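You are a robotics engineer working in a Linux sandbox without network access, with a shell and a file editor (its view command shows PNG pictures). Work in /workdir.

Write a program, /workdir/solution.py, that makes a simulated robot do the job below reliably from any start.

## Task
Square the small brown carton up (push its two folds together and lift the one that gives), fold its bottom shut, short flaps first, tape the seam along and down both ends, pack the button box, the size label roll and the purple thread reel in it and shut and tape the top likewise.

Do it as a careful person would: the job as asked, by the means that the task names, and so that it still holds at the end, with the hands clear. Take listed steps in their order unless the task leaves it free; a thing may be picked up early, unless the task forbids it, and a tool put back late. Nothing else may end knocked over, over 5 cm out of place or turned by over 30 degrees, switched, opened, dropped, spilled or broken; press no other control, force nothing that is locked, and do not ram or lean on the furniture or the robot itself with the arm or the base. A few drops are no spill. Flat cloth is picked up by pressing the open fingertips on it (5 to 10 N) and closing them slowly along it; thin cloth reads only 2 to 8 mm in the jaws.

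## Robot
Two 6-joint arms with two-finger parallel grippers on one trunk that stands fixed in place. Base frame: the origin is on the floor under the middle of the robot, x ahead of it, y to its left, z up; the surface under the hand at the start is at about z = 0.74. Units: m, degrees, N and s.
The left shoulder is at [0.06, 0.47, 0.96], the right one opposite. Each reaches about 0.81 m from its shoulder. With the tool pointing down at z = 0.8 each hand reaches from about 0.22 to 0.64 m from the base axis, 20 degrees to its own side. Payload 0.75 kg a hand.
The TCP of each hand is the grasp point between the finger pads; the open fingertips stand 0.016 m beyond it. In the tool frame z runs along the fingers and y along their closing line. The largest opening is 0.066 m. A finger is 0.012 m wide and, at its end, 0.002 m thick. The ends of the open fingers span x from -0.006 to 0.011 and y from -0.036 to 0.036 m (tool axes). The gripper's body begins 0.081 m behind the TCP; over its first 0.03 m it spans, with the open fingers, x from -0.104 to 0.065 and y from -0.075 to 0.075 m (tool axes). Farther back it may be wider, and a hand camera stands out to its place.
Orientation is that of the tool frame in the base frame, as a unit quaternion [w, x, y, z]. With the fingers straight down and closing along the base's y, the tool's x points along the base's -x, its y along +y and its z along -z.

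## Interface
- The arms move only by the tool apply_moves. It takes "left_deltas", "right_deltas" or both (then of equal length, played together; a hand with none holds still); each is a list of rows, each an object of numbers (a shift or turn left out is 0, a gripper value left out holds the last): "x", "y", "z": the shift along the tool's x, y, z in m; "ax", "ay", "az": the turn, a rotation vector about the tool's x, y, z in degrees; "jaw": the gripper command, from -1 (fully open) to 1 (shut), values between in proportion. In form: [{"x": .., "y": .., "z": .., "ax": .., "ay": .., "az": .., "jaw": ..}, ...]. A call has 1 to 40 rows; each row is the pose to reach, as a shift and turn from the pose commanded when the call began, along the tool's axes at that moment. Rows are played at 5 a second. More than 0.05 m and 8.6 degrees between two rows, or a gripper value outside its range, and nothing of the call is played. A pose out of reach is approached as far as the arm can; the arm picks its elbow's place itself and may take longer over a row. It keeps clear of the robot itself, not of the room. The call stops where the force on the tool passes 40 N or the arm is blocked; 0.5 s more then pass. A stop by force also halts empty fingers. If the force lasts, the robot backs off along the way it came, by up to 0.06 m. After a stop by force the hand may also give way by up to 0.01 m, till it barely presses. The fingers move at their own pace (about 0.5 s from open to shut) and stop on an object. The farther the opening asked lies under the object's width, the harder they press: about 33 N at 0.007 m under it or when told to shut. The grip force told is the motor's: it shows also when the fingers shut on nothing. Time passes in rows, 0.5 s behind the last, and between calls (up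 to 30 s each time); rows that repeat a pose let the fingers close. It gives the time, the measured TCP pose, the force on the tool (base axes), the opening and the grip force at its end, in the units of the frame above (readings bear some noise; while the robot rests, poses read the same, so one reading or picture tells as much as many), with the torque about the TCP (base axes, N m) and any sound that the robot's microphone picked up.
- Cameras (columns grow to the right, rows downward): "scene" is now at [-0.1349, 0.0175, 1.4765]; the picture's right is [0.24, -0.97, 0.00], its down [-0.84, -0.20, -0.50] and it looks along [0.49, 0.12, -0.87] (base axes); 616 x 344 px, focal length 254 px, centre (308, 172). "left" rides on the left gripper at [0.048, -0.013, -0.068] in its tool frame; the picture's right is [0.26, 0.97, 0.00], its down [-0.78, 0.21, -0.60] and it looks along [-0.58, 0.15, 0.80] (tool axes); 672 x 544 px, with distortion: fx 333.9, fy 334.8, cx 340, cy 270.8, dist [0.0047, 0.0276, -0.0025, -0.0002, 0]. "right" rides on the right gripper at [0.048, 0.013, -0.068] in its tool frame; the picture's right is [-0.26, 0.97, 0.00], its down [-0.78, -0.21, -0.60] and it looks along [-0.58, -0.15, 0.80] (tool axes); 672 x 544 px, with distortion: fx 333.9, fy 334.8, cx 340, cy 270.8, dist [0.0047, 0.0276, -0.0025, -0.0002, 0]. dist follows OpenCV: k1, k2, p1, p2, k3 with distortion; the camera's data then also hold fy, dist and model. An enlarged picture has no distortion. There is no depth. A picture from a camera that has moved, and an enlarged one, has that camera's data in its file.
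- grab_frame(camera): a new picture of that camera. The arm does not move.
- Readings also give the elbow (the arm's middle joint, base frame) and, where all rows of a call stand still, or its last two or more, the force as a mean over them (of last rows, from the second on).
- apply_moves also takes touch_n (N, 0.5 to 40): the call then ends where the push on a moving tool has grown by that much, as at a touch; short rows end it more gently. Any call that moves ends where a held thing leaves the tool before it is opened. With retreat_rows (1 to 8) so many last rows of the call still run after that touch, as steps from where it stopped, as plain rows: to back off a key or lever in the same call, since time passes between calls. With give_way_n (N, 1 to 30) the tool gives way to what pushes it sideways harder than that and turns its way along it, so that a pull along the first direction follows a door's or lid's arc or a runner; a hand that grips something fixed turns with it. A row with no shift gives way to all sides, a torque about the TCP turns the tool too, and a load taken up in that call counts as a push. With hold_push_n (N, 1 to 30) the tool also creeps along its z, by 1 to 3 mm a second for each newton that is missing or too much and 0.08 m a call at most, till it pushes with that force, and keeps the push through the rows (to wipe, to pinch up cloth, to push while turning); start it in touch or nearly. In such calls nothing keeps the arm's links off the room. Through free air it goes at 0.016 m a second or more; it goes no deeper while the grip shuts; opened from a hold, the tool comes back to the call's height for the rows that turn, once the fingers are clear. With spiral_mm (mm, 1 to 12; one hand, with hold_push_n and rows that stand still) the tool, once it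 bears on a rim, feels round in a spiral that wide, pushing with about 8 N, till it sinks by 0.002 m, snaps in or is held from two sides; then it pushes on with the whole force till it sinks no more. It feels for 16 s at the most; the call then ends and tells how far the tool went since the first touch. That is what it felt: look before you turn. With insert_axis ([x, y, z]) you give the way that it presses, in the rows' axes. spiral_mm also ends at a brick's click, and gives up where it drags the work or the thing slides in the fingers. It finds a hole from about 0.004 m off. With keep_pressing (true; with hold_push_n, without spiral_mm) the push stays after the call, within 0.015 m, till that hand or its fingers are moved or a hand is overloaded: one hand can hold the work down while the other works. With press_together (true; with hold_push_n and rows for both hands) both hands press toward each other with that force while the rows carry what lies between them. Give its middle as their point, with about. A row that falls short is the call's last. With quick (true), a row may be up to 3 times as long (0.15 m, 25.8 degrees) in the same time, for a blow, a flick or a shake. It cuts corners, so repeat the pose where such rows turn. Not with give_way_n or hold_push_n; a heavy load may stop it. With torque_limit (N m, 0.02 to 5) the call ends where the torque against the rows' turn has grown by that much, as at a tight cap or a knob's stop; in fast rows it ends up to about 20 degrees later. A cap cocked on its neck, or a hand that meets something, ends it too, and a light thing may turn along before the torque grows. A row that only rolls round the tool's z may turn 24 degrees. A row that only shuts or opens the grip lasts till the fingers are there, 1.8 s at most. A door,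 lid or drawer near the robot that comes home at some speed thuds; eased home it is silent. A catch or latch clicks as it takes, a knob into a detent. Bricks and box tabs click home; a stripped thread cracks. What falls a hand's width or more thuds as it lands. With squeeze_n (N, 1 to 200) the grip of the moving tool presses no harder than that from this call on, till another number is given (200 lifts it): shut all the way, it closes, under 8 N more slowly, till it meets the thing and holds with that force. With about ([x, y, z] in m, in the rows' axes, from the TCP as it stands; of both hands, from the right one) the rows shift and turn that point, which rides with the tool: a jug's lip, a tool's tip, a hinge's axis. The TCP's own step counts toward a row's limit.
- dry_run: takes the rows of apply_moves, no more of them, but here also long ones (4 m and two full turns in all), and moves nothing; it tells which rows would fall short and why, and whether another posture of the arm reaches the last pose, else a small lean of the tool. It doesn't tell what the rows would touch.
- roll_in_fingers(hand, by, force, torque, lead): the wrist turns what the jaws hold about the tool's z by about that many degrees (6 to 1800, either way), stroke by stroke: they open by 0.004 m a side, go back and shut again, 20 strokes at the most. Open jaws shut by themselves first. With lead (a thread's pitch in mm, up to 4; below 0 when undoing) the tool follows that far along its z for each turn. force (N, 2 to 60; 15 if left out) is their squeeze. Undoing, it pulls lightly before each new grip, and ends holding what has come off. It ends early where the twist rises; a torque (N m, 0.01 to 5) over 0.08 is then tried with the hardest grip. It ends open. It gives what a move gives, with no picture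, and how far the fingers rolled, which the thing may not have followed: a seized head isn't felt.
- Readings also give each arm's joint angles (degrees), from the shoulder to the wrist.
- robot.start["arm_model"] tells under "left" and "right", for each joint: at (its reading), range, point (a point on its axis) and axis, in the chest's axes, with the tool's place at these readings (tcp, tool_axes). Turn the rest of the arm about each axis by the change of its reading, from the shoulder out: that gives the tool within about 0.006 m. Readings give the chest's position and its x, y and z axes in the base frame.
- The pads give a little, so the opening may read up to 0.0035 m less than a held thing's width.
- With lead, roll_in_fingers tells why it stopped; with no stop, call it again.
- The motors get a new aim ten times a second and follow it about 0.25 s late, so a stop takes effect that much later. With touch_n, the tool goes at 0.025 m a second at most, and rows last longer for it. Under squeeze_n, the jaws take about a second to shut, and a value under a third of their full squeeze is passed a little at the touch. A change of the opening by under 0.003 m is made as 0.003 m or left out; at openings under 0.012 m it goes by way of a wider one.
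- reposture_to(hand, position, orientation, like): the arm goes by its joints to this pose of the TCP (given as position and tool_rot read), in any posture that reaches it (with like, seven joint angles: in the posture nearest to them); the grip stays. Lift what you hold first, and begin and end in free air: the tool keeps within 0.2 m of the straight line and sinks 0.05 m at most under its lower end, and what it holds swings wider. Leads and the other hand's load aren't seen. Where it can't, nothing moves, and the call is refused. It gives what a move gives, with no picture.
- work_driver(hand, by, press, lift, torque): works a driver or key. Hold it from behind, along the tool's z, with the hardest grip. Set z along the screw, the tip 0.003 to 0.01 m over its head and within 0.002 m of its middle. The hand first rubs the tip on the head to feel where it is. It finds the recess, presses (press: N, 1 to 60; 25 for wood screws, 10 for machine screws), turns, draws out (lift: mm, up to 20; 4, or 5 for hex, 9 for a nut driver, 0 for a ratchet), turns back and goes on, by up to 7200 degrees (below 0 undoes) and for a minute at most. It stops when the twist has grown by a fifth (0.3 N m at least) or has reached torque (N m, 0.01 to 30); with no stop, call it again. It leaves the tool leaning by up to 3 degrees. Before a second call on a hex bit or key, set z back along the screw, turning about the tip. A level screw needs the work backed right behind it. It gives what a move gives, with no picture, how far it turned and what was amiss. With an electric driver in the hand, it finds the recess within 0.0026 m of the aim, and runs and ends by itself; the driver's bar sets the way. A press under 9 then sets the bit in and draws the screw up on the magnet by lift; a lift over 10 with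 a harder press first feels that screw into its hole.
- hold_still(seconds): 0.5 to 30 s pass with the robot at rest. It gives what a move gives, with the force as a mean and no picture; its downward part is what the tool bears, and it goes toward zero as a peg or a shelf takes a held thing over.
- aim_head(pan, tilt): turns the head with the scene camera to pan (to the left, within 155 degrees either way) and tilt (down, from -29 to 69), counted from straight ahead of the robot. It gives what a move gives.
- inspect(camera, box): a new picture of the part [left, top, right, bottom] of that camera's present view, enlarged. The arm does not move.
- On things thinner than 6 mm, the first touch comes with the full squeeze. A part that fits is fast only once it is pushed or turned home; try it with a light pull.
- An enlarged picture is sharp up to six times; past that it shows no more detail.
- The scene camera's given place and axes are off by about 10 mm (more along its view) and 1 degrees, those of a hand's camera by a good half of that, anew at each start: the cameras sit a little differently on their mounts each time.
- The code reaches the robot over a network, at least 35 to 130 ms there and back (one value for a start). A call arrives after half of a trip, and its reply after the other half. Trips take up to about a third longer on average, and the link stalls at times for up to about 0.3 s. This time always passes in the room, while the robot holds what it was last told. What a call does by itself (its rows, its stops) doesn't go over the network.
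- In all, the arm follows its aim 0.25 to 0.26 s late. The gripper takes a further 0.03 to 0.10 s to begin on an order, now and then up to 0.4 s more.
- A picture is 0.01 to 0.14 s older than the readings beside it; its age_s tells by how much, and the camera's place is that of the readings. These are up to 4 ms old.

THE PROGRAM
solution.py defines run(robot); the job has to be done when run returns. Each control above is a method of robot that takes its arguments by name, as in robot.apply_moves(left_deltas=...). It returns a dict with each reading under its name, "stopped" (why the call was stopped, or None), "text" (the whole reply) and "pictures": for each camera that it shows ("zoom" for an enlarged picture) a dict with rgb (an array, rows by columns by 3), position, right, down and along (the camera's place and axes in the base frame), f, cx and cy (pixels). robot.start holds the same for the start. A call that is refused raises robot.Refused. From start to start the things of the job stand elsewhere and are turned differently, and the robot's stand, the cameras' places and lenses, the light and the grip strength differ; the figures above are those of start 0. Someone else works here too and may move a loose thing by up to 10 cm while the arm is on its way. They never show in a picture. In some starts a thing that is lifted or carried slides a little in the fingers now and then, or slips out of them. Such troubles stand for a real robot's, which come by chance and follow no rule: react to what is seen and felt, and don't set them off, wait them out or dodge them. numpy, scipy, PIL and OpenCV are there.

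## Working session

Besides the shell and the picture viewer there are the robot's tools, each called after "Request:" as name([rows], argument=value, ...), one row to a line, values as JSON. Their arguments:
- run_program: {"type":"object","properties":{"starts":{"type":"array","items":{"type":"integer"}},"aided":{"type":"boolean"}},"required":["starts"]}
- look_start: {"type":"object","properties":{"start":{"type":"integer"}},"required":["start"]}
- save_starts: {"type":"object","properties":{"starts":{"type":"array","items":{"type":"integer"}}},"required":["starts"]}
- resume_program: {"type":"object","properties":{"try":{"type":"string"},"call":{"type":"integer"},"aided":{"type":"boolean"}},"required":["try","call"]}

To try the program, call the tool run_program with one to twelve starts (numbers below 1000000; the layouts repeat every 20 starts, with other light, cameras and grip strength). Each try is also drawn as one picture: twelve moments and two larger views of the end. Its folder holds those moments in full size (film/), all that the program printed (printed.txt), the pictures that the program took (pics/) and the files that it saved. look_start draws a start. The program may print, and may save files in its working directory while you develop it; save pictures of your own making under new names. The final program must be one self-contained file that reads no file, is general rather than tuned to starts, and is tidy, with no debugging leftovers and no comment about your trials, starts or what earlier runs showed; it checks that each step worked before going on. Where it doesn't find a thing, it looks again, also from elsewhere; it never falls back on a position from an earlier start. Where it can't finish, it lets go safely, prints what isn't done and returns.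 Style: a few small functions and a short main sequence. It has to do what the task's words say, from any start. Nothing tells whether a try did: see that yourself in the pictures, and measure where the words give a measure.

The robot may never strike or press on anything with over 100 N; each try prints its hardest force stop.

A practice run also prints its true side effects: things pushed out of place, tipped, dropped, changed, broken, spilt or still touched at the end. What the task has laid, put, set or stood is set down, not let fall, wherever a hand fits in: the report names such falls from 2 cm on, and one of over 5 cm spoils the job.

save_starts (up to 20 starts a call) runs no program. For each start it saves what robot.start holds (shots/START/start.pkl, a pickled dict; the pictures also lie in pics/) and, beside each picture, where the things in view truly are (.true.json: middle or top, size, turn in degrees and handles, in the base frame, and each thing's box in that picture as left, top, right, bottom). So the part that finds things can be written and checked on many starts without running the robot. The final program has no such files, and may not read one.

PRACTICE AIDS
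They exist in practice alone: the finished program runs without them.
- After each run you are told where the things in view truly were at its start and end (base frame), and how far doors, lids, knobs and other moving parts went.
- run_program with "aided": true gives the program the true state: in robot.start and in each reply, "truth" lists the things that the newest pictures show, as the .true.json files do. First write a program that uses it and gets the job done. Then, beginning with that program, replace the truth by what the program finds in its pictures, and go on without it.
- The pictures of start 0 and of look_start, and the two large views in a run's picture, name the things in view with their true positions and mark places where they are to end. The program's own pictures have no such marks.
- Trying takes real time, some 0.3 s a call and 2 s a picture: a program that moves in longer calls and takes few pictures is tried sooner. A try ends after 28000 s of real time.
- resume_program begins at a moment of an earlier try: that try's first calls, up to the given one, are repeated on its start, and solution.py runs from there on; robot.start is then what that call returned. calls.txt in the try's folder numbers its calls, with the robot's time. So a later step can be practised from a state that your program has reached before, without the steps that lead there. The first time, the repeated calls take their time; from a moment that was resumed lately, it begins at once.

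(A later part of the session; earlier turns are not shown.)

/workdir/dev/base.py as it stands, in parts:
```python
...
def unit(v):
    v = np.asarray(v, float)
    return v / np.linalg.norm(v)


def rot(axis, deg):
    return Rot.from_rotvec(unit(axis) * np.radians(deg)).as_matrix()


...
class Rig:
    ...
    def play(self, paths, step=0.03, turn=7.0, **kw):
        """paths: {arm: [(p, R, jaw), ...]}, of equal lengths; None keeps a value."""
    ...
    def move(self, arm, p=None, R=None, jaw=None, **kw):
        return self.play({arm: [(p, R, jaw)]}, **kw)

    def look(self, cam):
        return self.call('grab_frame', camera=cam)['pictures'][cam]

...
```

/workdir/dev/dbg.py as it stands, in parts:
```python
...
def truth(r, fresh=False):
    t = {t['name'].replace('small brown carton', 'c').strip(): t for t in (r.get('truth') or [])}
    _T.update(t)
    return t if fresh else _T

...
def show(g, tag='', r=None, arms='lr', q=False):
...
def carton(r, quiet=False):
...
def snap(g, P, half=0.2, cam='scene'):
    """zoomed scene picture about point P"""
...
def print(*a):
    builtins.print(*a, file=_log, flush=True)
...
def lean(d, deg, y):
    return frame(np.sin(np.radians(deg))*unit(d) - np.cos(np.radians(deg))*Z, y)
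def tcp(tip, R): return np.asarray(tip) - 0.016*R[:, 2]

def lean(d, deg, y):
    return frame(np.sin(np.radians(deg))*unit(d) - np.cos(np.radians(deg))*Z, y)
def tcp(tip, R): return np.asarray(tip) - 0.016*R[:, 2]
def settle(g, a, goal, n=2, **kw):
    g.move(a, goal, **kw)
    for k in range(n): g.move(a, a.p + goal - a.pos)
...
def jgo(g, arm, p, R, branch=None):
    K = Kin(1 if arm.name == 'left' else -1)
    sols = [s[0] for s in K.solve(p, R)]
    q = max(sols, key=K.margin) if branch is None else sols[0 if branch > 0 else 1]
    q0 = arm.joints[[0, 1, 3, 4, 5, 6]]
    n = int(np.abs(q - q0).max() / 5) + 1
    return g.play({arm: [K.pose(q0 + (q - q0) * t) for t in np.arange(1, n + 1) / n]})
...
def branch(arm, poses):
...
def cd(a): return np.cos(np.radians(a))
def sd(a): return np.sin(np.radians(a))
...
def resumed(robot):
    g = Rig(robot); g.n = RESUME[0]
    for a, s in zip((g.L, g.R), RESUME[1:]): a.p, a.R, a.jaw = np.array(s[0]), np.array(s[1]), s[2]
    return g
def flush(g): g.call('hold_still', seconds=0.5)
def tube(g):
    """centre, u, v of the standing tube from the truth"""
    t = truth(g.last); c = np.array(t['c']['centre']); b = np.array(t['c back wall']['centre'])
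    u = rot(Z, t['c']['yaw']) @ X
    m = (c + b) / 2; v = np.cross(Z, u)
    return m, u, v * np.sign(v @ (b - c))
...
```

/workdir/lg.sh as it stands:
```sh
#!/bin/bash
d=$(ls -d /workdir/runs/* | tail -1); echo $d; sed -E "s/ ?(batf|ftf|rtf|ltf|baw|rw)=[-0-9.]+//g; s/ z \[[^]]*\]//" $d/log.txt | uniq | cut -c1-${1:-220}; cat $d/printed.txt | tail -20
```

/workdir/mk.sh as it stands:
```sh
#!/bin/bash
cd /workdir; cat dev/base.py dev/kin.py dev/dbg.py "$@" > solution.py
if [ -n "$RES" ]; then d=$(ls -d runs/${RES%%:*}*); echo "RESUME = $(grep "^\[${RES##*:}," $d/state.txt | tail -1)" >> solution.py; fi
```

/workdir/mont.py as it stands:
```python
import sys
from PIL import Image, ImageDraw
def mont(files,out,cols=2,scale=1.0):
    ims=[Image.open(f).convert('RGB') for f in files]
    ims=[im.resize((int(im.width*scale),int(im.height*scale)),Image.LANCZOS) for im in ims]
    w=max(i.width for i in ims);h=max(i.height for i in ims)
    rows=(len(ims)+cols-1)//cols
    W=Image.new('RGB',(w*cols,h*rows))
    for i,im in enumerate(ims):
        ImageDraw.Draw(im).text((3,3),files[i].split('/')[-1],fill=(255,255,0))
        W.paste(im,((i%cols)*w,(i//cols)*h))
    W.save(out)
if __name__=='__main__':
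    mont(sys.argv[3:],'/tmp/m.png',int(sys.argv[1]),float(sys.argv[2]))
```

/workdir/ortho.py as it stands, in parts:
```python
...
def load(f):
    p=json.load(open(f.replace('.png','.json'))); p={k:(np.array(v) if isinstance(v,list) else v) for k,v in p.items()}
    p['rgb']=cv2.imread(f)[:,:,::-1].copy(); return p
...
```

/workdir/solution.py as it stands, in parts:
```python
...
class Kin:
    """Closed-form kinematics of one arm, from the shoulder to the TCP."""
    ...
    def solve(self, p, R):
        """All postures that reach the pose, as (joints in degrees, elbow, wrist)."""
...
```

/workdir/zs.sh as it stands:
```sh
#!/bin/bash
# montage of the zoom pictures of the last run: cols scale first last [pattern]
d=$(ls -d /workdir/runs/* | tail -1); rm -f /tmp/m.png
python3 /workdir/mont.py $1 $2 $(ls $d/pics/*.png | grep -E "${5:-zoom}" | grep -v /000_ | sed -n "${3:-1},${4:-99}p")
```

```bash
cd /workdir; ./lg.sh 200; ./zs.sh 3 0.5 2 10
```

```text
/workdir/runs/037_start6
     carton [0.363, -0.242, 0.854] yaw -18.0 tilt 90;babof=0.9 lbof=92.9 lw=87.0 rbof=93.5
branches [47. 42.]
branches [18. 18.]
#194 ready |L 416 -78 952 e 2 2 8 F 2 -1 4 w0 q 45 40 74 81 43 -100 |R 355 -276 956 e 2 0 3 F 0 0 4 w0 q 16 -10 131 50 45 -89
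     carton [0.363, -0.242, 0.854] yaw -18.0 tilt 90;babof=0.9 lbof=92.9 lw=87.0 rbof=93.5
#196 arc 15 |L 415 -102 953 e 12 11 2 F -8 14 1 w0 |R 363 -250 957 e -1 -7 -2 F -6 -7 -1 w0
     carton [0.361, -0.241, 0.854] yaw -18.0 tilt 90;babof=5.9 fbof=6.2 lbof=92.9 lw=87.0 rbof=93.5
#198 arc 35 |L 426 -109 952 e 28 19 7 F -7 17 3 w0 r -1 0 3 |R 370 -240 951 e 1 -12 -3 F -9 -12 0 w0
     carton [0.359, -0.233, 0.854] yaw -21.0 tilt 90;babof=17.0 fbof=15.1 lbof=92.9 lw=87.0 rbof=93.5
#200 arc 60 |L 430 -122 944 e 37 22 13 F -4 17 7 w0 r -1 0 3 |R 378 -223 940 e 4 -11 1 F -8 -11 6 w0
     carton [0.359, -0.229, 0.854] yaw -23.0 tilt 90;babof=42.3 fbof=44.7 lbof=92.9 lw=87.0 rbof=91.7
#202 arc 85 |L 394 -150 925 e 4 2 15 F -6 10 7 w0 |R 384 -209 931 e 7 -6 12 F -4 -8 15 w0
     carton [0.363, -0.221, 0.854] yaw -23.0 tilt 90;babof=83.7 fbof=70.0 lbof=92.9 lw=87.0 rbof=91.7
#204 arc 105 |L 402 -147 916 e 12 5 24 F -7 16 12 w0 |R 390 -207 928 e 14 -3 26 F -8 -12 27 w0 r 2 -3 -1
     carton [0.369, -0.218, 0.853] yaw -24.0 tilt 90;babof=90.4 fbof=76.2 lbof=92.9 lw=87.7 rbof=90.3
     carton [0.37, -0.218, 0.853] yaw -24.0 tilt 90;babof=90.5 fbof=76.2 lbof=92.9 lw=87.7 rbof=91.2
     carton [0.357, -0.221, 0.854] yaw -24.0 tilt 90;babof=55.7 fbof=44.2 lbof=92.9 lw=87.0 rbof=89.4
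```

View /tmp/m.png

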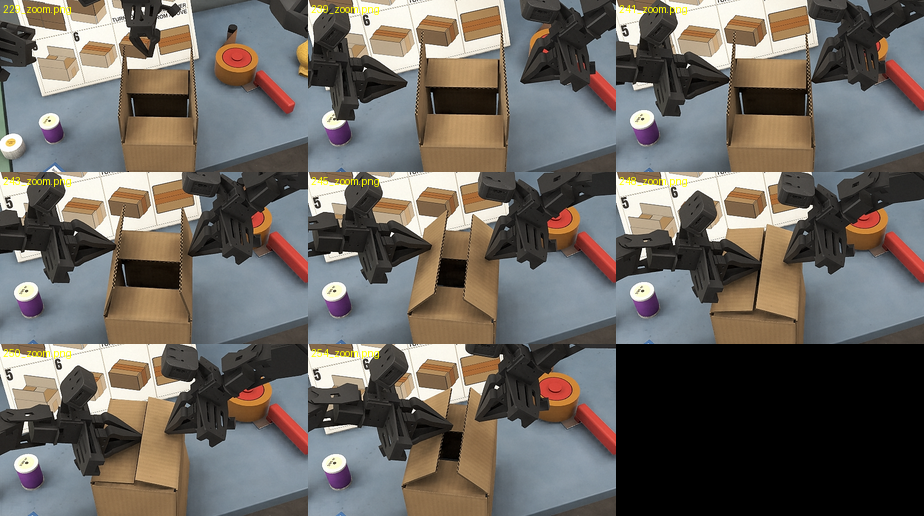

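```bash
cd /workdir; cat dev/e10.py; tail -4 runs/037*/calls.txt; ls runs/022*/pics | head -40 | tr '\n' ' '; python3 mont.py 2 0.9 $(ls runs/022*/pics/*zoom*.png | sed -n '2p;4p;6p;8p')
```

```text
def run(robot):
    g = Rig(robot)
    g.call('aim_head', pan=-25, tilt=45)
    c = np.array([0.477, -0.115, 0.74]); u = rot(Z, -90) @ X; v = np.cross(Z, u)
    G = rot(Z, 10); H = np.array([0.526, -0.456, 0.769]) + G @ [-0.0935, -0.018, 0]
    roller = H + G @ [0.2345, -0.031, 0]
    R0 = lean(G[:, 0], 45, G[:, 1]); p0 = H + G @ [0.048, 0, -0.006]
    RL = rot(v, -35) @ lean(v, 0, v); tl = tcp(c - 0.03*u + 0.009*Z, RL)
    g.jump(g.L, tl + 0.05*Z, RL); g.move(g.L, tl - 0.016*Z, step=0.01)
    g.jump(g.R, p0 + 0.1*Z, R0); g.move(g.R, p0 + 0.04*Z); settle(g, g.R, p0, step=0.01); show(g, 'at', q=True)
    g.move(g.R, jaw=1)
    Tp, TR = G.T @ (g.R.pos - roller), G.T @ R0
    g.move(g.R, g.R.p + 0.2*Z, step=0.015)
    def pose(P, d, phi):
        a = -(np.cos(np.radians(phi))*d + np.sin(np.radians(phi))*Z)
        w = np.cross(-d, Z); Gm = np.column_stack([a, np.cross(w, a), w])
        return P + Gm @ Tp, Gm @ TR
    P = c + 0.13*u + 0.03*v + (0.0115 + 0.0125)*Z; d = -X
    jgo(g, g.R, *pose(P + 0.12*Z, d, 70), branch=1); show(g, 'turned', q=True, arms='r')
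    for phi, dz, dx in ((90, -0.012, 0.06), (120, -0.012, 0.06), (20, -0.06, 0.06), (70, -0.02, -0.06)):
        g.move(g.R, *pose(P + 0.04*Z, d, phi), turn=5); show(g, 'over %d' % phi, arms='r')
        g.move(g.R, *pose(P + dz*Z, d, phi), step=0.004); show(g, 'down', arms='r'); g.call('hold_still', seconds=2)
        g.move(g.R, *pose(P + dz*Z + dx*d, d, phi), step=0.005); show(g, 'pulled', arms='r'); g.look('left'); gunlog(g)
        g.move(g.R, *pose(P + 0.04*Z + dx*d, d, phi), step=0.005); show(g, 'lifted', arms='r'); g.look('left'); gunlog(g)
206 446.2 s hold_still
207 448.4 s apply_moves
208 448.5 s inspect
209 449.6 s hold_still
000_left.json 000_left.png 000_right.json 000_right.png 000_scene.json 000_scene.png 020_left.json 020_left.png 023_left.json 023_left.png 029_left.json 029_left.png 032_left.json 032_left.png 038_left.json 038_left.png 041_left.json 041_left.png 048_left.json 048_left.png 050_left.json 050_left.png ls: cannot access 'runs/022*/pics/*zoom*.png': No such file or directory
Traceback (most recent call last):
  File "/workdir/mont.py", line 14, in <module>
    mont(sys.argv[3:],'/tmp/m.png',int(sys.argv[1]),float(sys.argv[2]))
    ~~~~^^^^^^^^^^^^^^^^^^^^^^^^^^^^^^^^^^^^^^^^^^^^^^^^^^^^^^^^^^^^^^^
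  File "/workdir/mont.py", line 6, in mont
    w=max(i.width for i in ims);h=max(i.height for i in ims)
ValueError: max() iterable argument is empty
```

View /tmp/m.png

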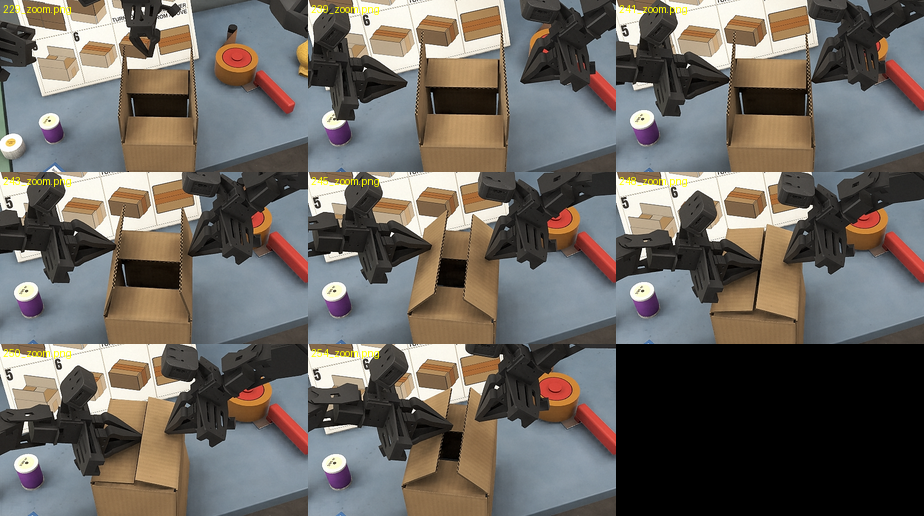

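```bash
cd /workdir; python3 mont.py 2 0.8 runs/022*/pics/020_left.png runs/022*/pics/023_left.png runs/022*/pics/038_left.png runs/022*/pics/048_left.png; ls runs/0{18,20,21}*/pics/*.png | tr '\n' ' ' | sed 's/runs\///g; s/_start6\/pics//g'
```

```text
018/000_left.png 018/000_right.png 018/000_scene.png 018/012_left.png 018/016_scene.png 018/017_zoom.png 018/018_left.png 020/000_left.png 020/000_right.png 020/000_scene.png 020/010_right.png 020/014_right.png 020/017_right.png 020/019_scene.png 020/020_zoom.png 020/021_left.png 020/024_left.png 020/025_right.png 020/027_left.png 020/028_right.png 020/029_zoom.png 020/032_left.png 020/033_zoom.png 020/035_left.png 020/037_left.png 020/039_left.png 020/041_left.png 021/000_left.png 021/000_right.png 021/000_scene.png 
```

View /tmp/m.png

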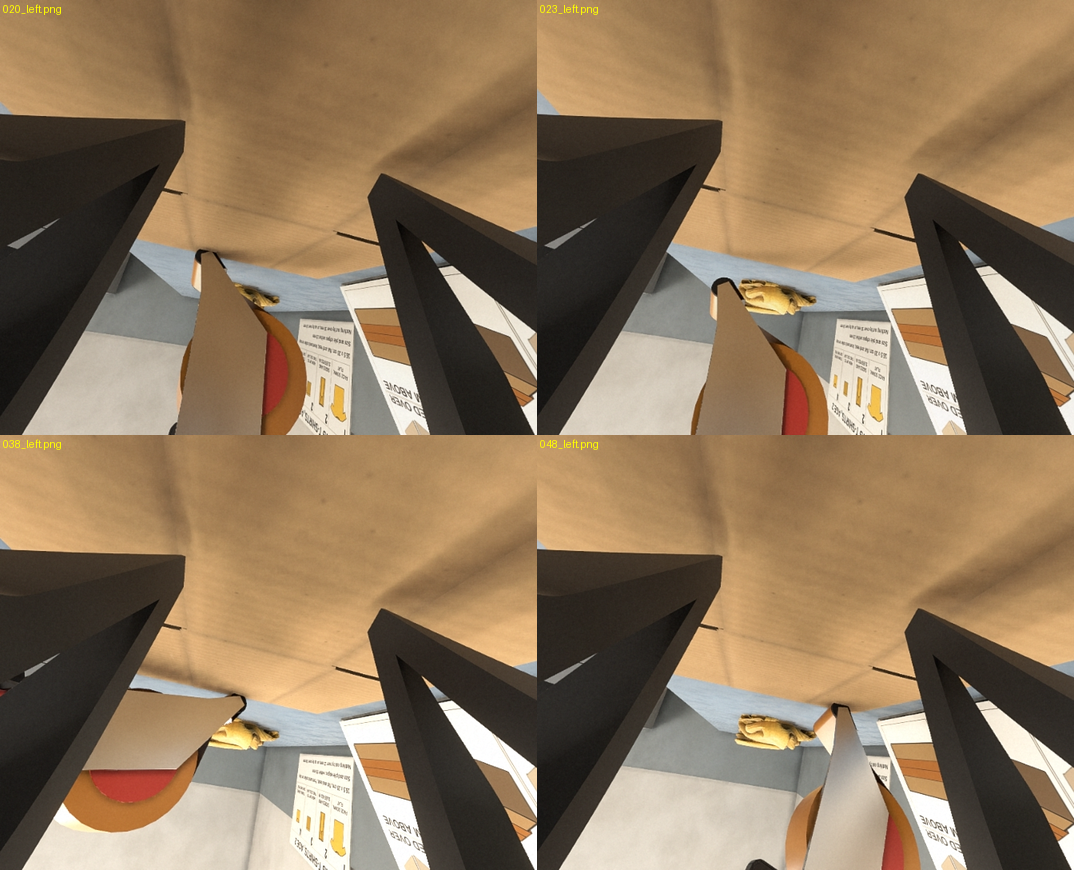

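```bash
cd /workdir; ls runs/00[3-9]*/pics/*zoom*.png | tr '\n' ' ' | sed 's/runs\///g; s/\/pics//g' | cut -c1-900; python3 mont.py 2 0.8 runs/020*/pics/010_right.png runs/020*/pics/014_right.png runs/020*/pics/029_zoom.png runs/020*/pics/033_zoom.png
```

```text
003_start1/005_zoom.png 003_start1/006_zoom.png 003_start1/007_zoom.png 003_start1/008_zoom.png 003_start1/009_zoom.png 005_start1/019_zoom.png 005_start1/021_zoom.png 005_start1/023_zoom.png 005_start1/026_zoom.png 006_start2/004_zoom.png 006_start2/008_zoom.png 006_start2/012_zoom.png 007_start1/004_zoom.png 007_start1/008_zoom.png 007_start1/014_zoom.png 007_start1/016_zoom.png 007_start1/026_zoom.png 007_start1/028_zoom.png 007_start1/031_zoom.png 007_start1/033_zoom.png 007_start1/035_zoom.png 008_start1/012_zoom.png 008_start1/014_zoom.png 008_start1/016_zoom.png 008_start1/019_zoom.png 008_start1/021_zoom.png 008_start1/024_zoom.png 009_start1/012_zoom.png 009_start1/014_zoom.png 009_start1/016_zoom.png 009_start1/019_zoom.png 009_start1/021_zoom.png 009_start1/024_zoom.png 
```

View /tmp/m.png

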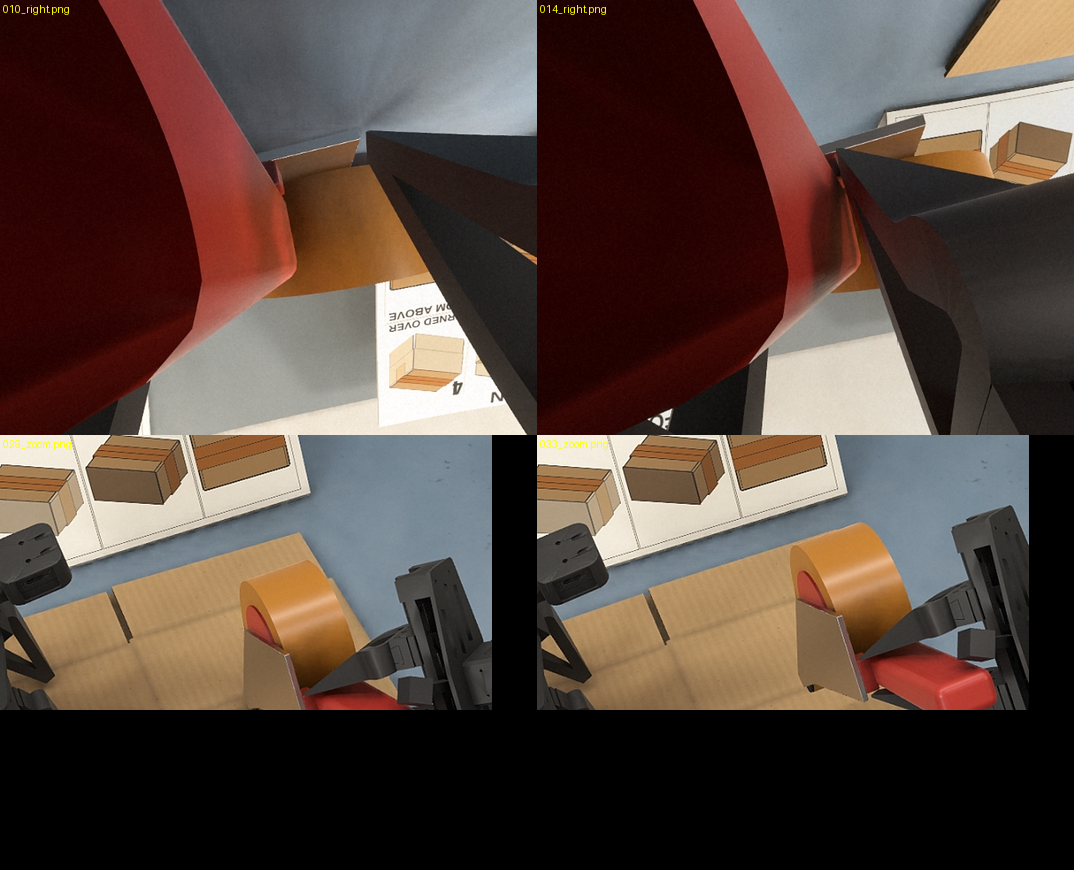

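```bash
cd /workdir; python3 mont.py 2 0.9 runs/003*/pics/00[5-9]_zoom.png runs/018*/pics/018_left.png
```

```text
(no output)
```

View /tmp/m.png

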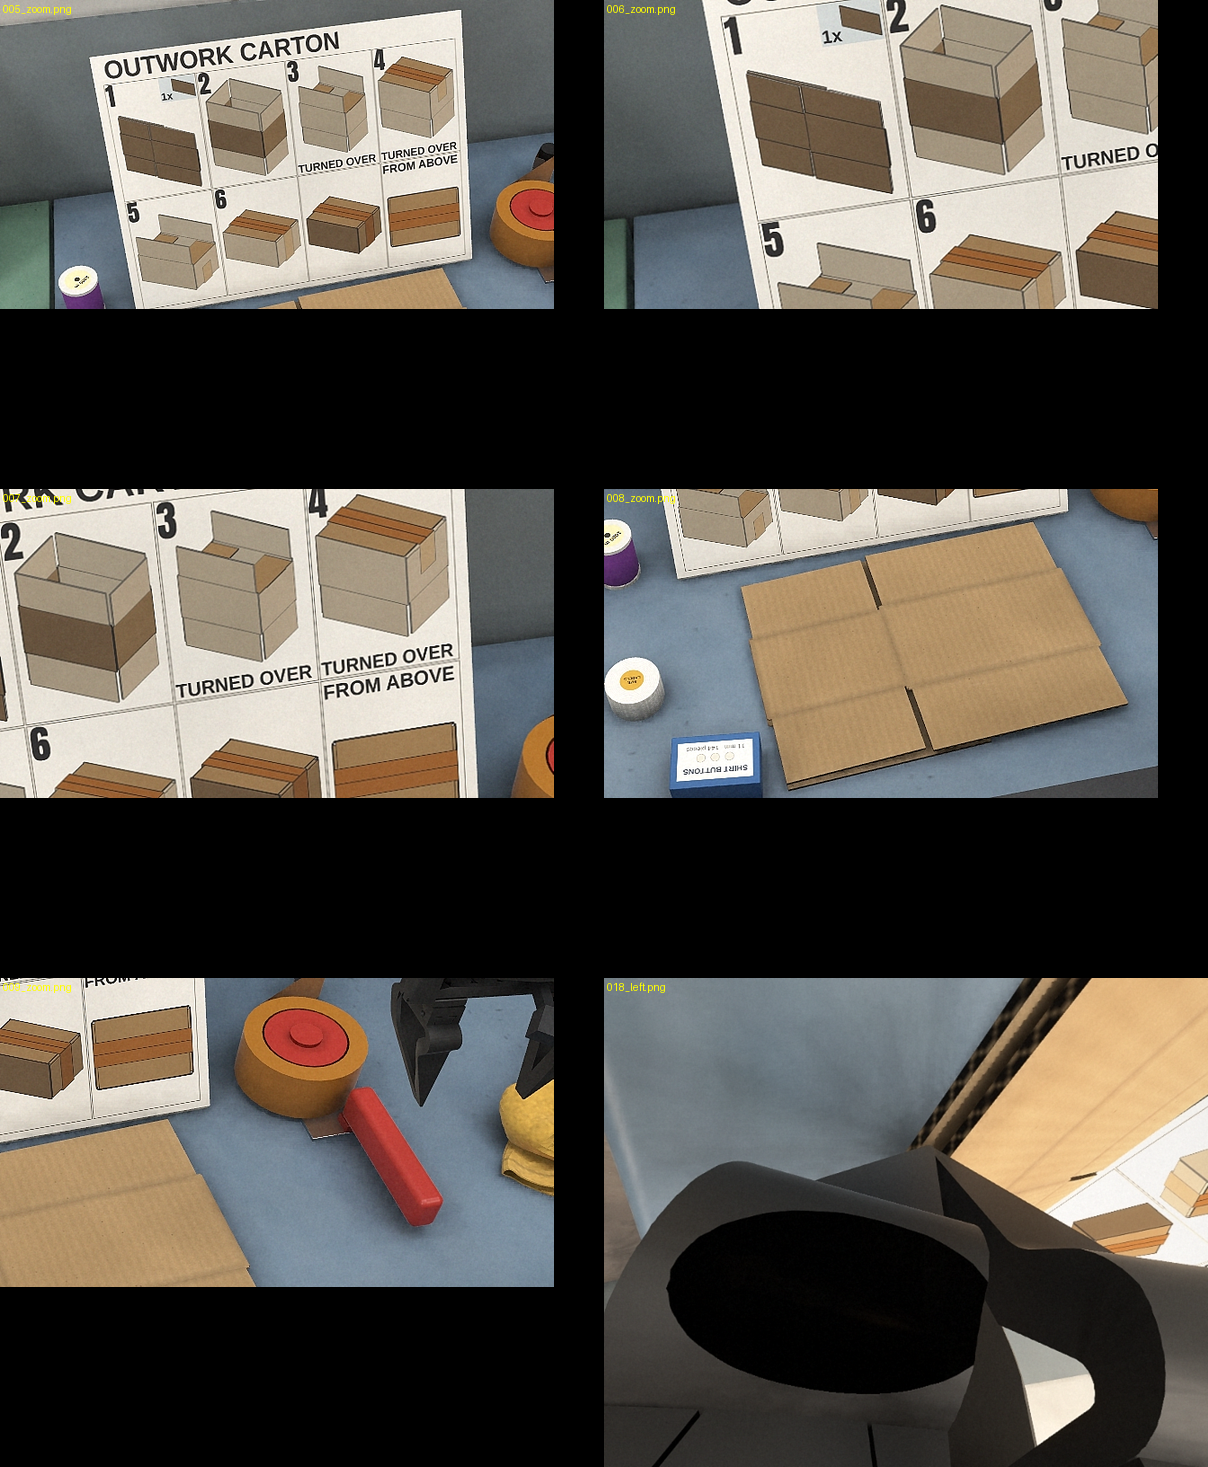

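```bash
cd /workdir; cat >> dev/dbg.py <<'EOF'
def gunpose(P, s, phi, T=(np.array([0.048 - 0.2345, 0.031, -0.006]), lean(X, 45, Y))):
    a = cd(phi)*s - sd(phi)*Z; w = np.cross(s, Z); Gm = np.column_stack([a, np.cross(w, a), w])
    return P + Gm @ T[0], Gm @ T[1]
def roller(g, m, u, top):
    a = g.R; Gm = a.axes @ lean(X, 45, Y).T; P = a.pos - Gm @ [0.048 - 0.2345, 0.031, -0.006]
    loc = lambda P: np.round([(P - m) @ u * 1000, (P - m) @ np.cross(Z, u) * 1000, (P[2] - top)*1000]).astype(int)
    s = 'roller read %s' % loc(P); t = truth(g.last, True).get('red tape gun')
    if t and t.get('handles'):
        h = np.array(t['handles'][0]); e = unit(np.array(t['centre']) - h); w = unit(Gm[:, 2] - e*(e @ Gm[:, 2])); f = np.cross(w, e)
        A = cd(10.9)*e - sd(10.9)*f; s += ' true %s pitch %.0f' % (loc(h + 0.2345*A - 0.031*np.cross(w, A)), np.degrees(np.arctan2(-A[2], A @ u)))
    print('    ', s, [k for k in truth(g.last, True) if 'tape' in k and 'gun' not in k])
EOF
cat > dev/e24.py <<'EOF'

def run(robot):
    g = resumed(robot)
    P = [0.40, -0.17, 0.9]; snap(g, P, 0.3)
    m, u, v = tube(g); top = m[2] + 0.05
    g.move(g.R, g.R.p + [0, -0.12, 0.03])
    RL = g.L.R; tl = tcp(m - 0.04*u - 0.035*v + 0.053*Z, RL)
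    g.move(g.L, g.L.p + 0.02*Z); settle(g, g.L, tl + 0.06*Z, 1)
    for k in range(2):
        g.move(g.L, g.L.p - 0.04*Z, step=0.004); show(g, 'bars', arms='l'); snap(g, P, 0.25)
    G = rot(Z, 10); H = np.array([0.526, -0.456, 0.769]) + G @ [-0.0935, -0.018, 0]
    R0 = lean(G[:, 0], 45, G[:, 1]); p0 = H + G @ [0.048, 0, -0.006]
    g.move(g.R, jaw=-1); jgo(g, g.R, p0 + 0.14*Z, R0); g.move(g.R, p0 + 0.04*Z); settle(g, g.R, p0, step=0.01); show(g, 'at', q=True, arms='r')
    g.move(g.R, jaw=1); g.move(g.R, g.R.p + 0.25*Z, step=0.015)
    m, u, v = tube(g); c = m + 0.05*Z
    b = branch(g.R, [gunpose(c + 0.13*u - 0.05*Z, u, 92), gunpose(c + 0.1*u + 0.02*Z, u, 90), gunpose(c - 0.11*u, u, 45), gunpose(c - 0.11*u - 0.05*Z, u, 50)])
    jgo(g, g.R, *gunpose(c + 0.135*u + 0.08*Z, u, 80), b); show(g, 'turned', q=True, arms='r'); snap(g, c + 0.05*u + 0.05*Z, 0.3); roller(g, m, u, top)
    g.move(g.R, *gunpose(c + 0.135*u - 0.045*Z, u, 92), step=0.01); show(g, 'beside', q=True, arms='r'); snap(g, c + 0.05*u + 0.05*Z, 0.3); roller(g, m, u, top)
    flush(g)
EOF
RES=037:208 ./mk.sh dev/e24.py; python3 fake.py 037 208 v | grep -E "branch|call|IK|ready|turned|beside"
```

```text
ok 23 calls
branches [-55. -74.]
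#227 turned |R 512 -210 1173 e 0 0 0 F 1 0 -6 w0 q 21 9 69 27 65 127
#229 beside |R 548 -226 1044 e 0 0 0 F 1 0 -6 w0 q 15 18 79 41 59 115
```

```bash
cd /workdir; cat > /tmp/k.py <<'EOF'
import runpy,os
os.chdir('/tmp'); S=runpy.run_path('/workdir/solution.py'); globals().update({k:v for k,v in S.items() if k!='print'})
for yaw,c in ((-24,[.3875,-.1615,.904]),(-50,[.3875,-.1615,.904]),(-70,[.3875,-.1615,.904]),(-50,[.3875,-.1615,.838])):
  u=rot(Z,yaw)@X; c=np.array(c); print(yaw,c)
  for s,z,ph in ((.11,-.05,92),(.1,.015,85),(0,.015,65),(-.11,.015,50),(-.11,-.05,50),(-.11,-.05,70)):
    p,R=gunpose(c+s*u+z*Z,u,ph); q=Kin(-1).solve(p,R); print('  ',s,z,ph,p.round(3),q and (q[0][0].round(),q[0][2].round(2)))
EOF
python3 /tmp/k.py
```

```text
-24 [ 0.3875 -0.1615  0.904 ]
   0.11 -0.05 92 [ 0.525 -0.216  1.039] (array([ 17.,  15.,  86.,  42.,  56., 115.]), array([ 0.47, -0.35,  1.18]))
   0.1 0.015 85 [ 0.495 -0.203  1.107] (array([ 21.,   6.,  84.,  33.,  56., 123.]), array([ 0.43, -0.33,  1.25]))
   0 0.015 65 [ 0.344 -0.135  1.101] (array([ 53., -13., 110., -14.,  34., 165.]), array([ 0.23, -0.24,  1.23]))
   -0.11 0.015 50 [ 0.202 -0.072  1.082] (array([  90.,   -8.,  113.,  -60.,   54., -145.]), array([ 0.06, -0.16,  1.19]))
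   -0.11 -0.05 50 [ 0.202 -0.072  1.017] (array([  90.,   -4.,  121.,  -69.,   49., -130.]), array([ 0.06, -0.16,  1.12]))
   -0.11 -0.05 70 [ 0.258 -0.097  1.04 ] (array([  70.,  -12.,  120.,  -35.,   31., -161.]), array([ 0.16, -0.21,  1.17]))
-50 [ 0.3875 -0.1615  0.904 ]
   0.11 -0.05 92 [ 0.487 -0.271  1.039] (array([ 18.,  -2., 108.,  30.,  36., 141.]), array([ 0.38, -0.37,  1.18]))
   0.1 0.015 85 [ 0.466 -0.245  1.107] (array([ 26.,  -7., 100.,   9.,  42., 160.]), array([ 0.35, -0.33,  1.25]))
   0 0.015 65 [ 0.359 -0.119  1.101] (array([  63.,   -3.,   99.,  -44.,   53., -150.]), array([ 0.21, -0.16,  1.23]))
   -0.11 0.015 50 [0.26  0.    1.082] (array([  86.,   19.,   78.,  -58.,   77., -140.]), array([ 0.09, -0.02,  1.19]))
   -0.11 -0.05 50 [0.26  0.    1.017] (array([  86.,   21.,   87.,  -61.,   71., -130.]), array([ 0.09, -0.02,  1.12]))
   -0.11 -0.05 70 [ 0.299 -0.047  1.04 ] (array([  75.,    6.,   99.,  -49.,   53., -130.]), array([ 0.16, -0.1 ,  1.17]))
-70 [ 0.3875 -0.1615  0.904 ]
   0.11 -0.05 92 [ 0.444 -0.298  1.039] (array([  25.,  -13.,  119.,   -5.,   29., -171.]), array([ 0.31, -0.35,  1.18]))
   0.1 0.015 85 [ 0.432 -0.267  1.107] (array([  35.,  -13.,  107.,  -20.,   45., -158.]), array([ 0.3 , -0.3 ,  1.25]))
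   0 0.015 65 [ 0.376 -0.112  1.101] (array([  66.,    8.,   86.,  -49.,   72., -134.]), array([ 0.22, -0.1 ,  1.23]))
   -0.11 0.015 50 [0.323 0.034 1.082] (array([  80.,   46.,   32.,  -58.,   99., -149.]), array([0.16, 0.07, 1.19]))
   -0.11 -0.05 50 [0.323 0.034 1.017] (array([  80.,   44.,   48.,  -57.,   91., -137.]), array([0.16, 0.07, 1.12]))
   -0.11 -0.05 70 [ 0.344 -0.024  1.04 ] (array([  73.,   22.,   77.,  -49.,   71., -123.]), array([ 0.19, -0.03,  1.17]))
-50 [ 0.3875 -0.1615  0.838 ]
   0.11 -0.05 92 [ 0.487 -0.271  0.973] (array([ 18.,   3., 115.,  42.,  25., 126.]), array([ 0.38, -0.37,  1.11]))
   0.1 0.015 85 [ 0.466 -0.245  1.041] (array([ 26.,  -5., 111.,  12.,  30., 156.]), array([ 0.35, -0.33,  1.18]))
   0 0.015 65 [ 0.359 -0.119  1.035] (array([  63.,   -0.,  109.,  -52.,   45., -137.]), array([ 0.21, -0.16,  1.16]))
   -0.11 0.015 50 [0.26  0.    1.016] (array([  86.,   21.,   87.,  -61.,   71., -130.]), array([ 0.09, -0.02,  1.12]))
   -0.11 -0.05 50 [0.26  0.    0.951] (array([  86.,   26.,   92.,  -64.,   66., -120.]), array([ 0.09, -0.02,  1.06]))
   -0.11 -0.05 70 [ 0.299 -0.047  0.974] (array([  75.,   11.,  106.,  -57.,   46., -118.]), array([ 0.16, -0.1 ,  1.11]))
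```

```bash
cd /workdir; python3 -c "
import pickle; s=pickle.load(open('shots/6/start.pkl','rb')); m=s['arm_model']['right']
print(type(m), [ (j['range']) for j in (m['joints'] if 'joints' in m else m.values()) if isinstance(j,dict) and 'range' in j])"
python3 - <<'EOF'
s=open('dev/e24.py').read()
s=s.replace("    b = branch(g.R, [gunpose(c + 0.13*u - 0.05*Z, u, 92), gunpose(c + 0.1*u + 0.02*Z, u, 90), gunpose(c - 0.11*u, u, 45), gunpose(c - 0.11*u - 0.05*Z, u, 50)])\n","    b = 1\n")
open('dev/e24.py','w').write(s)
EOF
RES=037:208 ./mk.sh dev/e24.py; python3 fake.py 037 208
```

```text
<class 'dict'> []
ok 23 calls
```

Request:
resume_program(try="037_start6", call=208, aided=true)

```text
start 6: the program ran to its end; ended at 485 s after 23 calls; force stops 0; side effects: parcel back is still touched; parcel front bottom is still touched; parcel gun is still touched; parcel back bottom is still touched; picture: runs/038_start6/film.png
truly, at the start (base frame, m): small brown carton middle [0.477, -0.115, 0.742], turned -90.0 degrees; button box middle [0.369, 0.05, 0.756], turned -152.0 degrees; small brown carton inside top [0.435, -0.115, 0.808], turned -90.0 degrees; size label roll middle [0.498, 0.131, 0.755], turned 73.0 degrees; purple thread reel middle [0.507, 0.04, 0.769], turned -40.0 degrees; small brown carton left bottom flap middle [0.4, -0.085, 0.748], turned to 0.0 degrees (shut 90.0, open 0.0); small brown carton front bottom flap middle [0.396, -0.115, 0.742], turned to 0.0 degrees (shut 90.0, open 0.0); small brown carton back bottom flap middle [0.396, -0.245, 0.75], turned to 0.0 degrees (shut 90.0, open 0.0); green thumb knob middle [0.449, 0.21, 0.757], turned -90.0 degrees; small brown carton left wall middle [0.477,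 -0.085, 0.748], turned to 2.0 degrees (shut 90.0, open 0.0); blue thumb knob middle [0.501, 0.21, 0.757], turned -90.0 degrees; tension spring middle [0.449, 0.26, 0.757], turned -90.0 degrees; small brown carton back wall middle [0.477, -0.245, 0.75], turned to 178.0 degrees (shut 90.0, open 0.0); tension spring middle [0.501, 0.26, 0.757], turned -90.0 degrees; yellow thumb knob middle [0.553, 0.21, 0.757], turned -90.0 degrees; spring peg board middle [0.527, 0.235, 0.747], turned -90.0 degrees
truly, at the end (base frame, m): small brown carton middle [0.356, -0.233, 0.854], turned -18.0 degrees; button box middle [0.369, 0.05, 0.756], turned -152.0 degrees; size label roll middle [0.498, 0.131, 0.755], turned 73.0 degrees; purple thread reel middle [0.507, 0.04, 0.769], turned -40.0 degrees; small brown carton left bottom flap middle [0.318, -0.153, 0.897], turned to 92.7 degrees (shut 90.0, open 0.0); small brown carton front bottom flap middle [0.366, -0.202, 0.906], turned to 82.6 degrees (shut 90.0, open 0.0); small brown carton back bottom flap middle [0.393, -0.14, 0.907], turned to 80.8 degrees (shut 90.0, open 0.0); red tape gun middle [0.558, -0.235, 0.985], turned -62.0 degrees; small brown carton left wall middle [0.287, -0.141, 0.854], turned to 87.0 degrees (shut 90.0, open 0.0); small brown carton right bottom flap middle [0.44, -0.189, 0.899], turned to 89.4 degrees (shut 90.0, open 0.0); small brown carton left top flap middle [0.287, -0.141, 0.776], turned to 0.0 degrees (shut 90.0, open 0.0); small brown carton right top flap middle [0.472, -0.201, 0.777], turned to -1.0 degrees (shut 90.0, open 0.0); carton leaflet middle [0.736, -0.16, 0.873], turned -90.0 degrees; green thumb knob middle [0.449, 0.21, 0.757], turned -90.0 degrees
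truly, parts that move: small brown carton left bottom flap turns from 90 (shut) to 0 (open) degrees: 0 at the start, 0 to 92.9 on the way, 92.7 at the end; small brown carton front bottom flap turns from 90 (shut) to 0 (open) degrees: 0 at the start, -0.1 to 82.6 on the way, 82.6 at the end; small brown carton back bottom flap turns from 90 (shut) to 0 (open) degrees: 0 at the start, 0 to 90.5 on the way, 80.8 at the end; small brown carton left wall turns from 90 (shut) to 0 (open) degrees: 2 at the start, 2 to 87.8 on the way, 87 at the end; small brown carton back wall turns from 90 (shut) to 0 (open) degrees: 178 at the start, 92.3 to 178 on the way, 93 at the end; small brown carton right bottom flap turns from 90 (shut) to 0 (open) degrees: 93.5 at the start, 89.3 to 93.5 on the way, 89.4 at the end; small brown carton right wall turns from 90 (shut) to 0 (open) degrees: 87 at the start, 87 to 87.8 on the way, 87 at the end; small brown carton right top flap turns from 90 (shut) to 0 (open) degrees: -1.1 at the start, -1.1 to -1 on the way, -1 at the end
```

```bash
cd /workdir; ./lg.sh 200; ./zs.sh 2 0.8 2 10
```

```text
/workdir/runs/038_start6
     carton [0.357, -0.221, 0.854] yaw -24.0 tilt 90;babof=55.6 fbof=44.2 lbof=92.9 lw=87.0 rbof=89.4
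#215 bars |L 337 -163 958 e 0 -1 16 F 1 0 5 w0
     carton [0.356, -0.226, 0.854] yaw -19.0 tilt 88;babof=53.2 fbof=53.0 lbof=92.8 lw=87.0 rbof=89.4
#217 bars |L 339 -165 927 e 2 -3 25 F 2 -1 8 w0 r -3 0 0
     carton [0.355, -0.234, 0.854] yaw -18.0 tilt 90;babof=78.6 fbof=79.6 lbof=92.8 lw=87.0 rbof=89.3
#224 at |R 485 -482 763 e 0 6 1 F -4 4 4 w66 q -8 30 133 152 29 -168
#227 turned |R 508 -210 1164 e 0 -4 -10 F -11 -5 -12 w22 q 19 11 68 31 70 121
     carton [0.356, -0.233, 0.854] yaw -18.0 tilt 90;babof=80.8 fbof=82.5 lbof=92.7 lw=87.0 rbof=89.4
     roller read [133  -8  71] true [152 -15  64] pitch 75 []
#229 beside |R 544 -218 1040 e -2 0 -5 F 2 2 0 w22 q 15 21 76 42 64 111
     carton [0.356, -0.233, 0.854] yaw -18.0 tilt 90;babof=80.8 fbof=82.6 lbof=92.7 lw=87.0 rbof=89.4
     roller read [131  -3 -49] true [148 -13 -60] pitch 87 []
```

View /tmp/m.png

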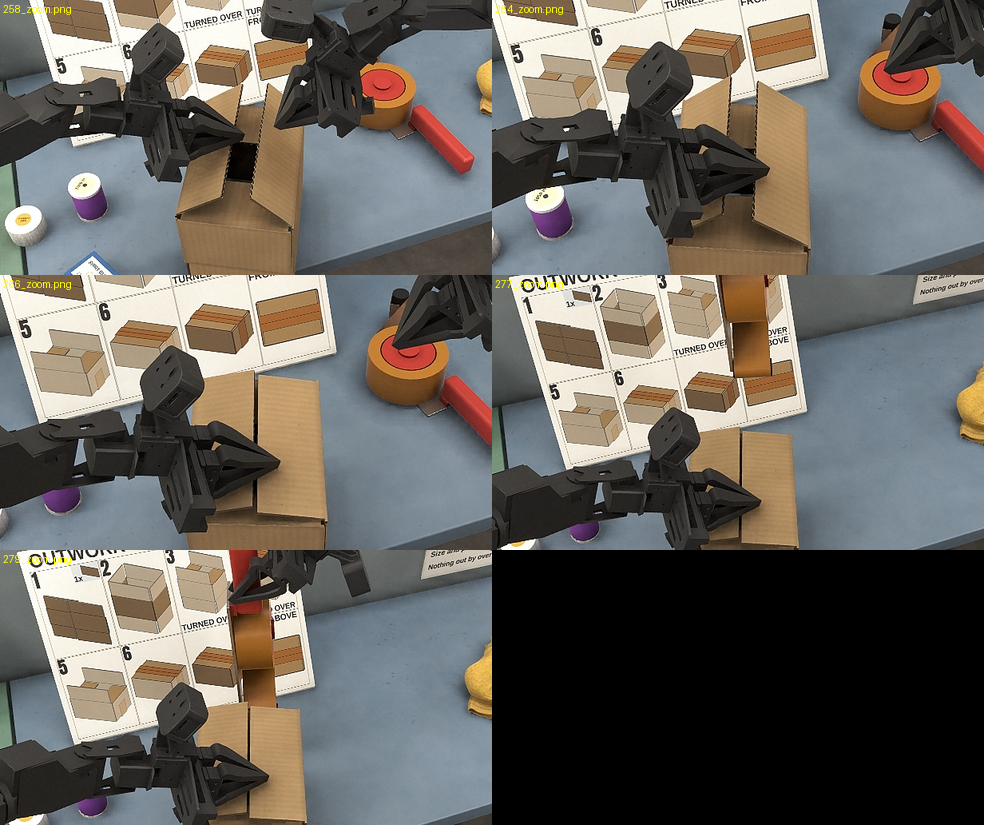

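```bash
cd /workdir
cat > dev/e25.py <<'EOF'

def run(robot):
    g = resumed(robot)
    P = [0.42, -0.18, 0.9]; snap(g, P, 0.3)
    m, u, v = tube(g); top = m[2] + 0.05; c = m + 0.05*Z
    g.move(g.L, g.L.p - 0.025*Z, step=0.004); show(g, 'bars', arms='l'); carton(g.last)
    off = -0.013*u + 0.013*v + 0.015*Z
    def go(tag, *pts, **kw):
        g.play({g.R: [gunpose(c + s*u + z*Z + off, u, ph) for s, z, ph in pts]}, step=0.004, **kw); show(g, tag, arms='r'); snap(g, P, 0.2); roller(g, m, u, top)
    go('touch', (0.112, -0.05, 95))
    go('press', (0.092, -0.05, 95))
    go('up', (0.092, -0.01, 95))
    go('corner', (0.092, 0.005, 93), (0.08, 0.01, 90), (0.07, 0.003, 85))
    go('top', (0.01, 0.003, 70))
    g.look('left')
    go('lift', (0.01, 0.05, 70)); snap(g, P, 0.1)
    flush(g)
EOF
RES=038:230 ./mk.sh dev/e25.py; python3 fake.py 038 230
```

```text
ok 18 calls
```

Request:
resume_program(try="038_start6", call=230, aided=true)

```text
start 6: the program ran to its end; ended at 508 s after 18 calls; force stops 0; side effects: parcel front bottom is still touched; parcel gun is still touched; picture: runs/039_start6/film.png
truly, at the start (base frame, m): small brown carton middle [0.477, -0.115, 0.742], turned -90.0 degrees; button box middle [0.369, 0.05, 0.756], turned -152.0 degrees; small brown carton inside top [0.435, -0.115, 0.808], turned -90.0 degrees; size label roll middle [0.498, 0.131, 0.755], turned 73.0 degrees; purple thread reel middle [0.507, 0.04, 0.769], turned -40.0 degrees; small brown carton left bottom flap middle [0.4, -0.085, 0.748], turned to 0.0 degrees (shut 90.0, open 0.0); small brown carton front bottom flap middle [0.396, -0.115, 0.742], turned to 0.0 degrees (shut 90.0, open 0.0); small brown carton back bottom flap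 middle [0.396, -0.245, 0.75], turned to 0.0 degrees (shut 90.0, open 0.0); green thumb knob middle [0.449, 0.21, 0.757], turned -90.0 degrees; small brown carton left wall middle [0.477, -0.085, 0.748], turned to 2.0 degrees (shut 90.0, open 0.0); blue thumb knob middle [0.501, 0.21, 0.757], turned -90.0 degrees; tension spring middle [0.449, 0.26, 0.757], turned -90.0 degrees; small brown carton back wall middle [0.477, -0.245, 0.75], turned to 178.0 degrees (shut 90.0, open 0.0); tension spring middle [0.501, 0.26, 0.757], turned -90.0 degrees; yellow thumb knob middle [0.553, 0.21, 0.757], turned -90.0 degrees; spring peg board middle [0.527, 0.235, 0.747], turned -90.0 degrees
truly, at the end (base frame, m): small brown carton middle [0.355, -0.233, 0.854], turned -10.0 degrees; button box middle [0.369, 0.05, 0.756], turned -152.0 degrees; small brown carton inside top [0.366, -0.167, 0.896], turned -10.0 degrees; size label roll middle [0.498, 0.131, 0.755], turned 73.0 degrees; purple thread reel middle [0.507, 0.04, 0.769], turned -40.0 degrees; small brown carton left bottom flap middle [0.306, -0.158, 0.896], turned to 92.7 degrees (shut 90.0, open 0.0); small brown carton front bottom flap middle [0.361, -0.2, 0.902], turned to 90.4 degrees (shut 90.0, open 0.0); small brown carton back bottom flap middle [0.378, -0.135, 0.902], turned to 90.1 degrees (shut 90.0, open 0.0); red tape gun middle [0.383, -0.164, 1.093], turned -32.0 degrees; small brown carton left wall middle [0.274, -0.151, 0.854], turned to 87.0 degrees (shut 90.0, open 0.0); small brown carton right bottom flap middle [0.433, -0.177, 0.898], turned to 90.6 degrees (shut 90.0, open 0.0); small brown carton right wall middle [0.465, -0.184, 0.854], turned to 87.0 degrees (shut 90.0, open 0.0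); small brown carton left top flap middle [0.274, -0.151, 0.776], turned to 0.0 degrees (shut 90.0, open 0.0); small brown carton front top flap middle [0.356, -0.229, 0.772], turned to 5.6 degrees (shut 90.0, open 0.0); small brown carton right top flap middle [0.466, -0.184, 0.776], turned to -1.0 degrees (shut 90.0, open 0.0); carton leaflet middle [0.736, -0.16, 0.873], turned -90.0 degrees
truly, parts that move: small brown carton left bottom flap turns from 90 (shut) to 0 (open) degrees: 0 at the start, 0 to 92.9 on the way, 92.7 at the end; small brown carton front bottom flap turns from 90 (shut) to 0 (open) degrees: 0 at the start, 0 to 90.4 on the way, 90.4 at the end; small brown carton back bottom flap turns from 90 (shut) to 0 (open) degrees: 0 at the start, 0 to 90.2 on the way, 90.1 at the end; small brown carton left wall turns from 90 (shut) to 0 (open) degrees: 2 at the start, 2 to 87 on the way, 87 at the end; small brown carton back wall turns from 90 (shut) to 0 (open) degrees: 178 at the start, 93 to 178 on the way, 93 at the end; small brown carton right bottom flap turns from 90 (shut) to 0 (open) degrees: 89.4 at the start, 89.3 to 90.6 on the way, 90.6 at the end; small brown carton left top flap turns from 90 (shut) to 0 (open) degrees: 0 at the start, 0 to 0 on the way, 0 at the end; small brown carton right top flap turns from 90 (shut) to 0 (open) degrees: -1.1 at the start, -1.1 to -1 on the way, -1 at the end
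```

```bash
cd /workdir; ./lg.sh 200; ./zs.sh 2 0.8 3 10
```

```text
/workdir/runs/039_start6
     carton [0.356, -0.233, 0.854] yaw -18.0 tilt 90;babof=80.8 fbof=82.6 lbof=92.7 lw=87.0 rbof=89.4
#233 bars |L 339 -168 917 e 3 -6 40 F -3 5 15 w0 r -4 0 0
     carton [0.355, -0.238, 0.854] yaw -18.0 tilt 90;babof=87.3 fbof=90.4 lbof=92.7 lw=87.0 rbof=90.0
#234 touch |R 530 -204 1034 e 6 -6 -18 F 15 3 -4 w21
     carton [0.355, -0.238, 0.854] yaw -18.0 tilt 90;babof=87.3 fbof=90.4 lbof=92.7 lw=87.0 rbof=90.0
     roller read [104   4 -52] true [112  -9 -69] pitch 93 []
#236 press |R 519 -206 1038 e 14 -15 -14 F 18 3 -3 w22
     carton [0.355, -0.238, 0.854] yaw -18.0 tilt 90;babof=87.3 fbof=90.4 lbof=92.7 lw=87.0 rbof=90.1
     roller read [ 97   0 -49] true [110 -11 -68] pitch 90 []
#238 up |R 517 -206 1070 e 11 -15 -22 F 6 -2 -11 w22
    heard: rip
     carton [0.355, -0.238, 0.854] yaw -18.0 tilt 90;babof=87.4 fbof=90.4 lbof=92.7 lw=87.0 rbof=90.1
     roller read [ 95  -3 -17] true [111 -12 -36] pitch 90 []
#240 corner |R 470 -190 1099 e 17 -16 -11 F 16 2 -1 w23
    heard: rip
     carton [0.352, -0.239, 0.854] yaw -17.0 tilt 90;babof=87.5 fbof=90.4 lbof=92.7 lw=87.0 rbof=90.1
     roller read [81 -1  7] true [109 -10  -8] pitch 76 []
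#242 top |R 352 -141 1105 e 3 -1 -3 F 7 4 4 w23
    heard: rip
     carton [0.355, -0.233, 0.854] yaw -10.0 tilt 90;babof=90.2 fbof=90.4 lbof=92.7 lw=87.0 rbof=90.6
     roller read [ 2 11 16] true [40  2 12] pitch 59 []
#245 lift |R 348 -143 1142 e -2 -2 -13 F -4 -4 -10 w22
     carton [0.355, -0.233, 0.854] yaw -10.0 tilt 90;babof=90.1 fbof=90.4 lbof=92.7 lw=87.0 rbof=90.6
     roller read [-6  5 52] true [13 -4 40] pitch 66 []
     carton [0.355, -0.233, 0.854] yaw -10.0 tilt 90;babof=90.1 fbof=90.4 lbof=92.7 lw=87.0 rbof=90.6
```

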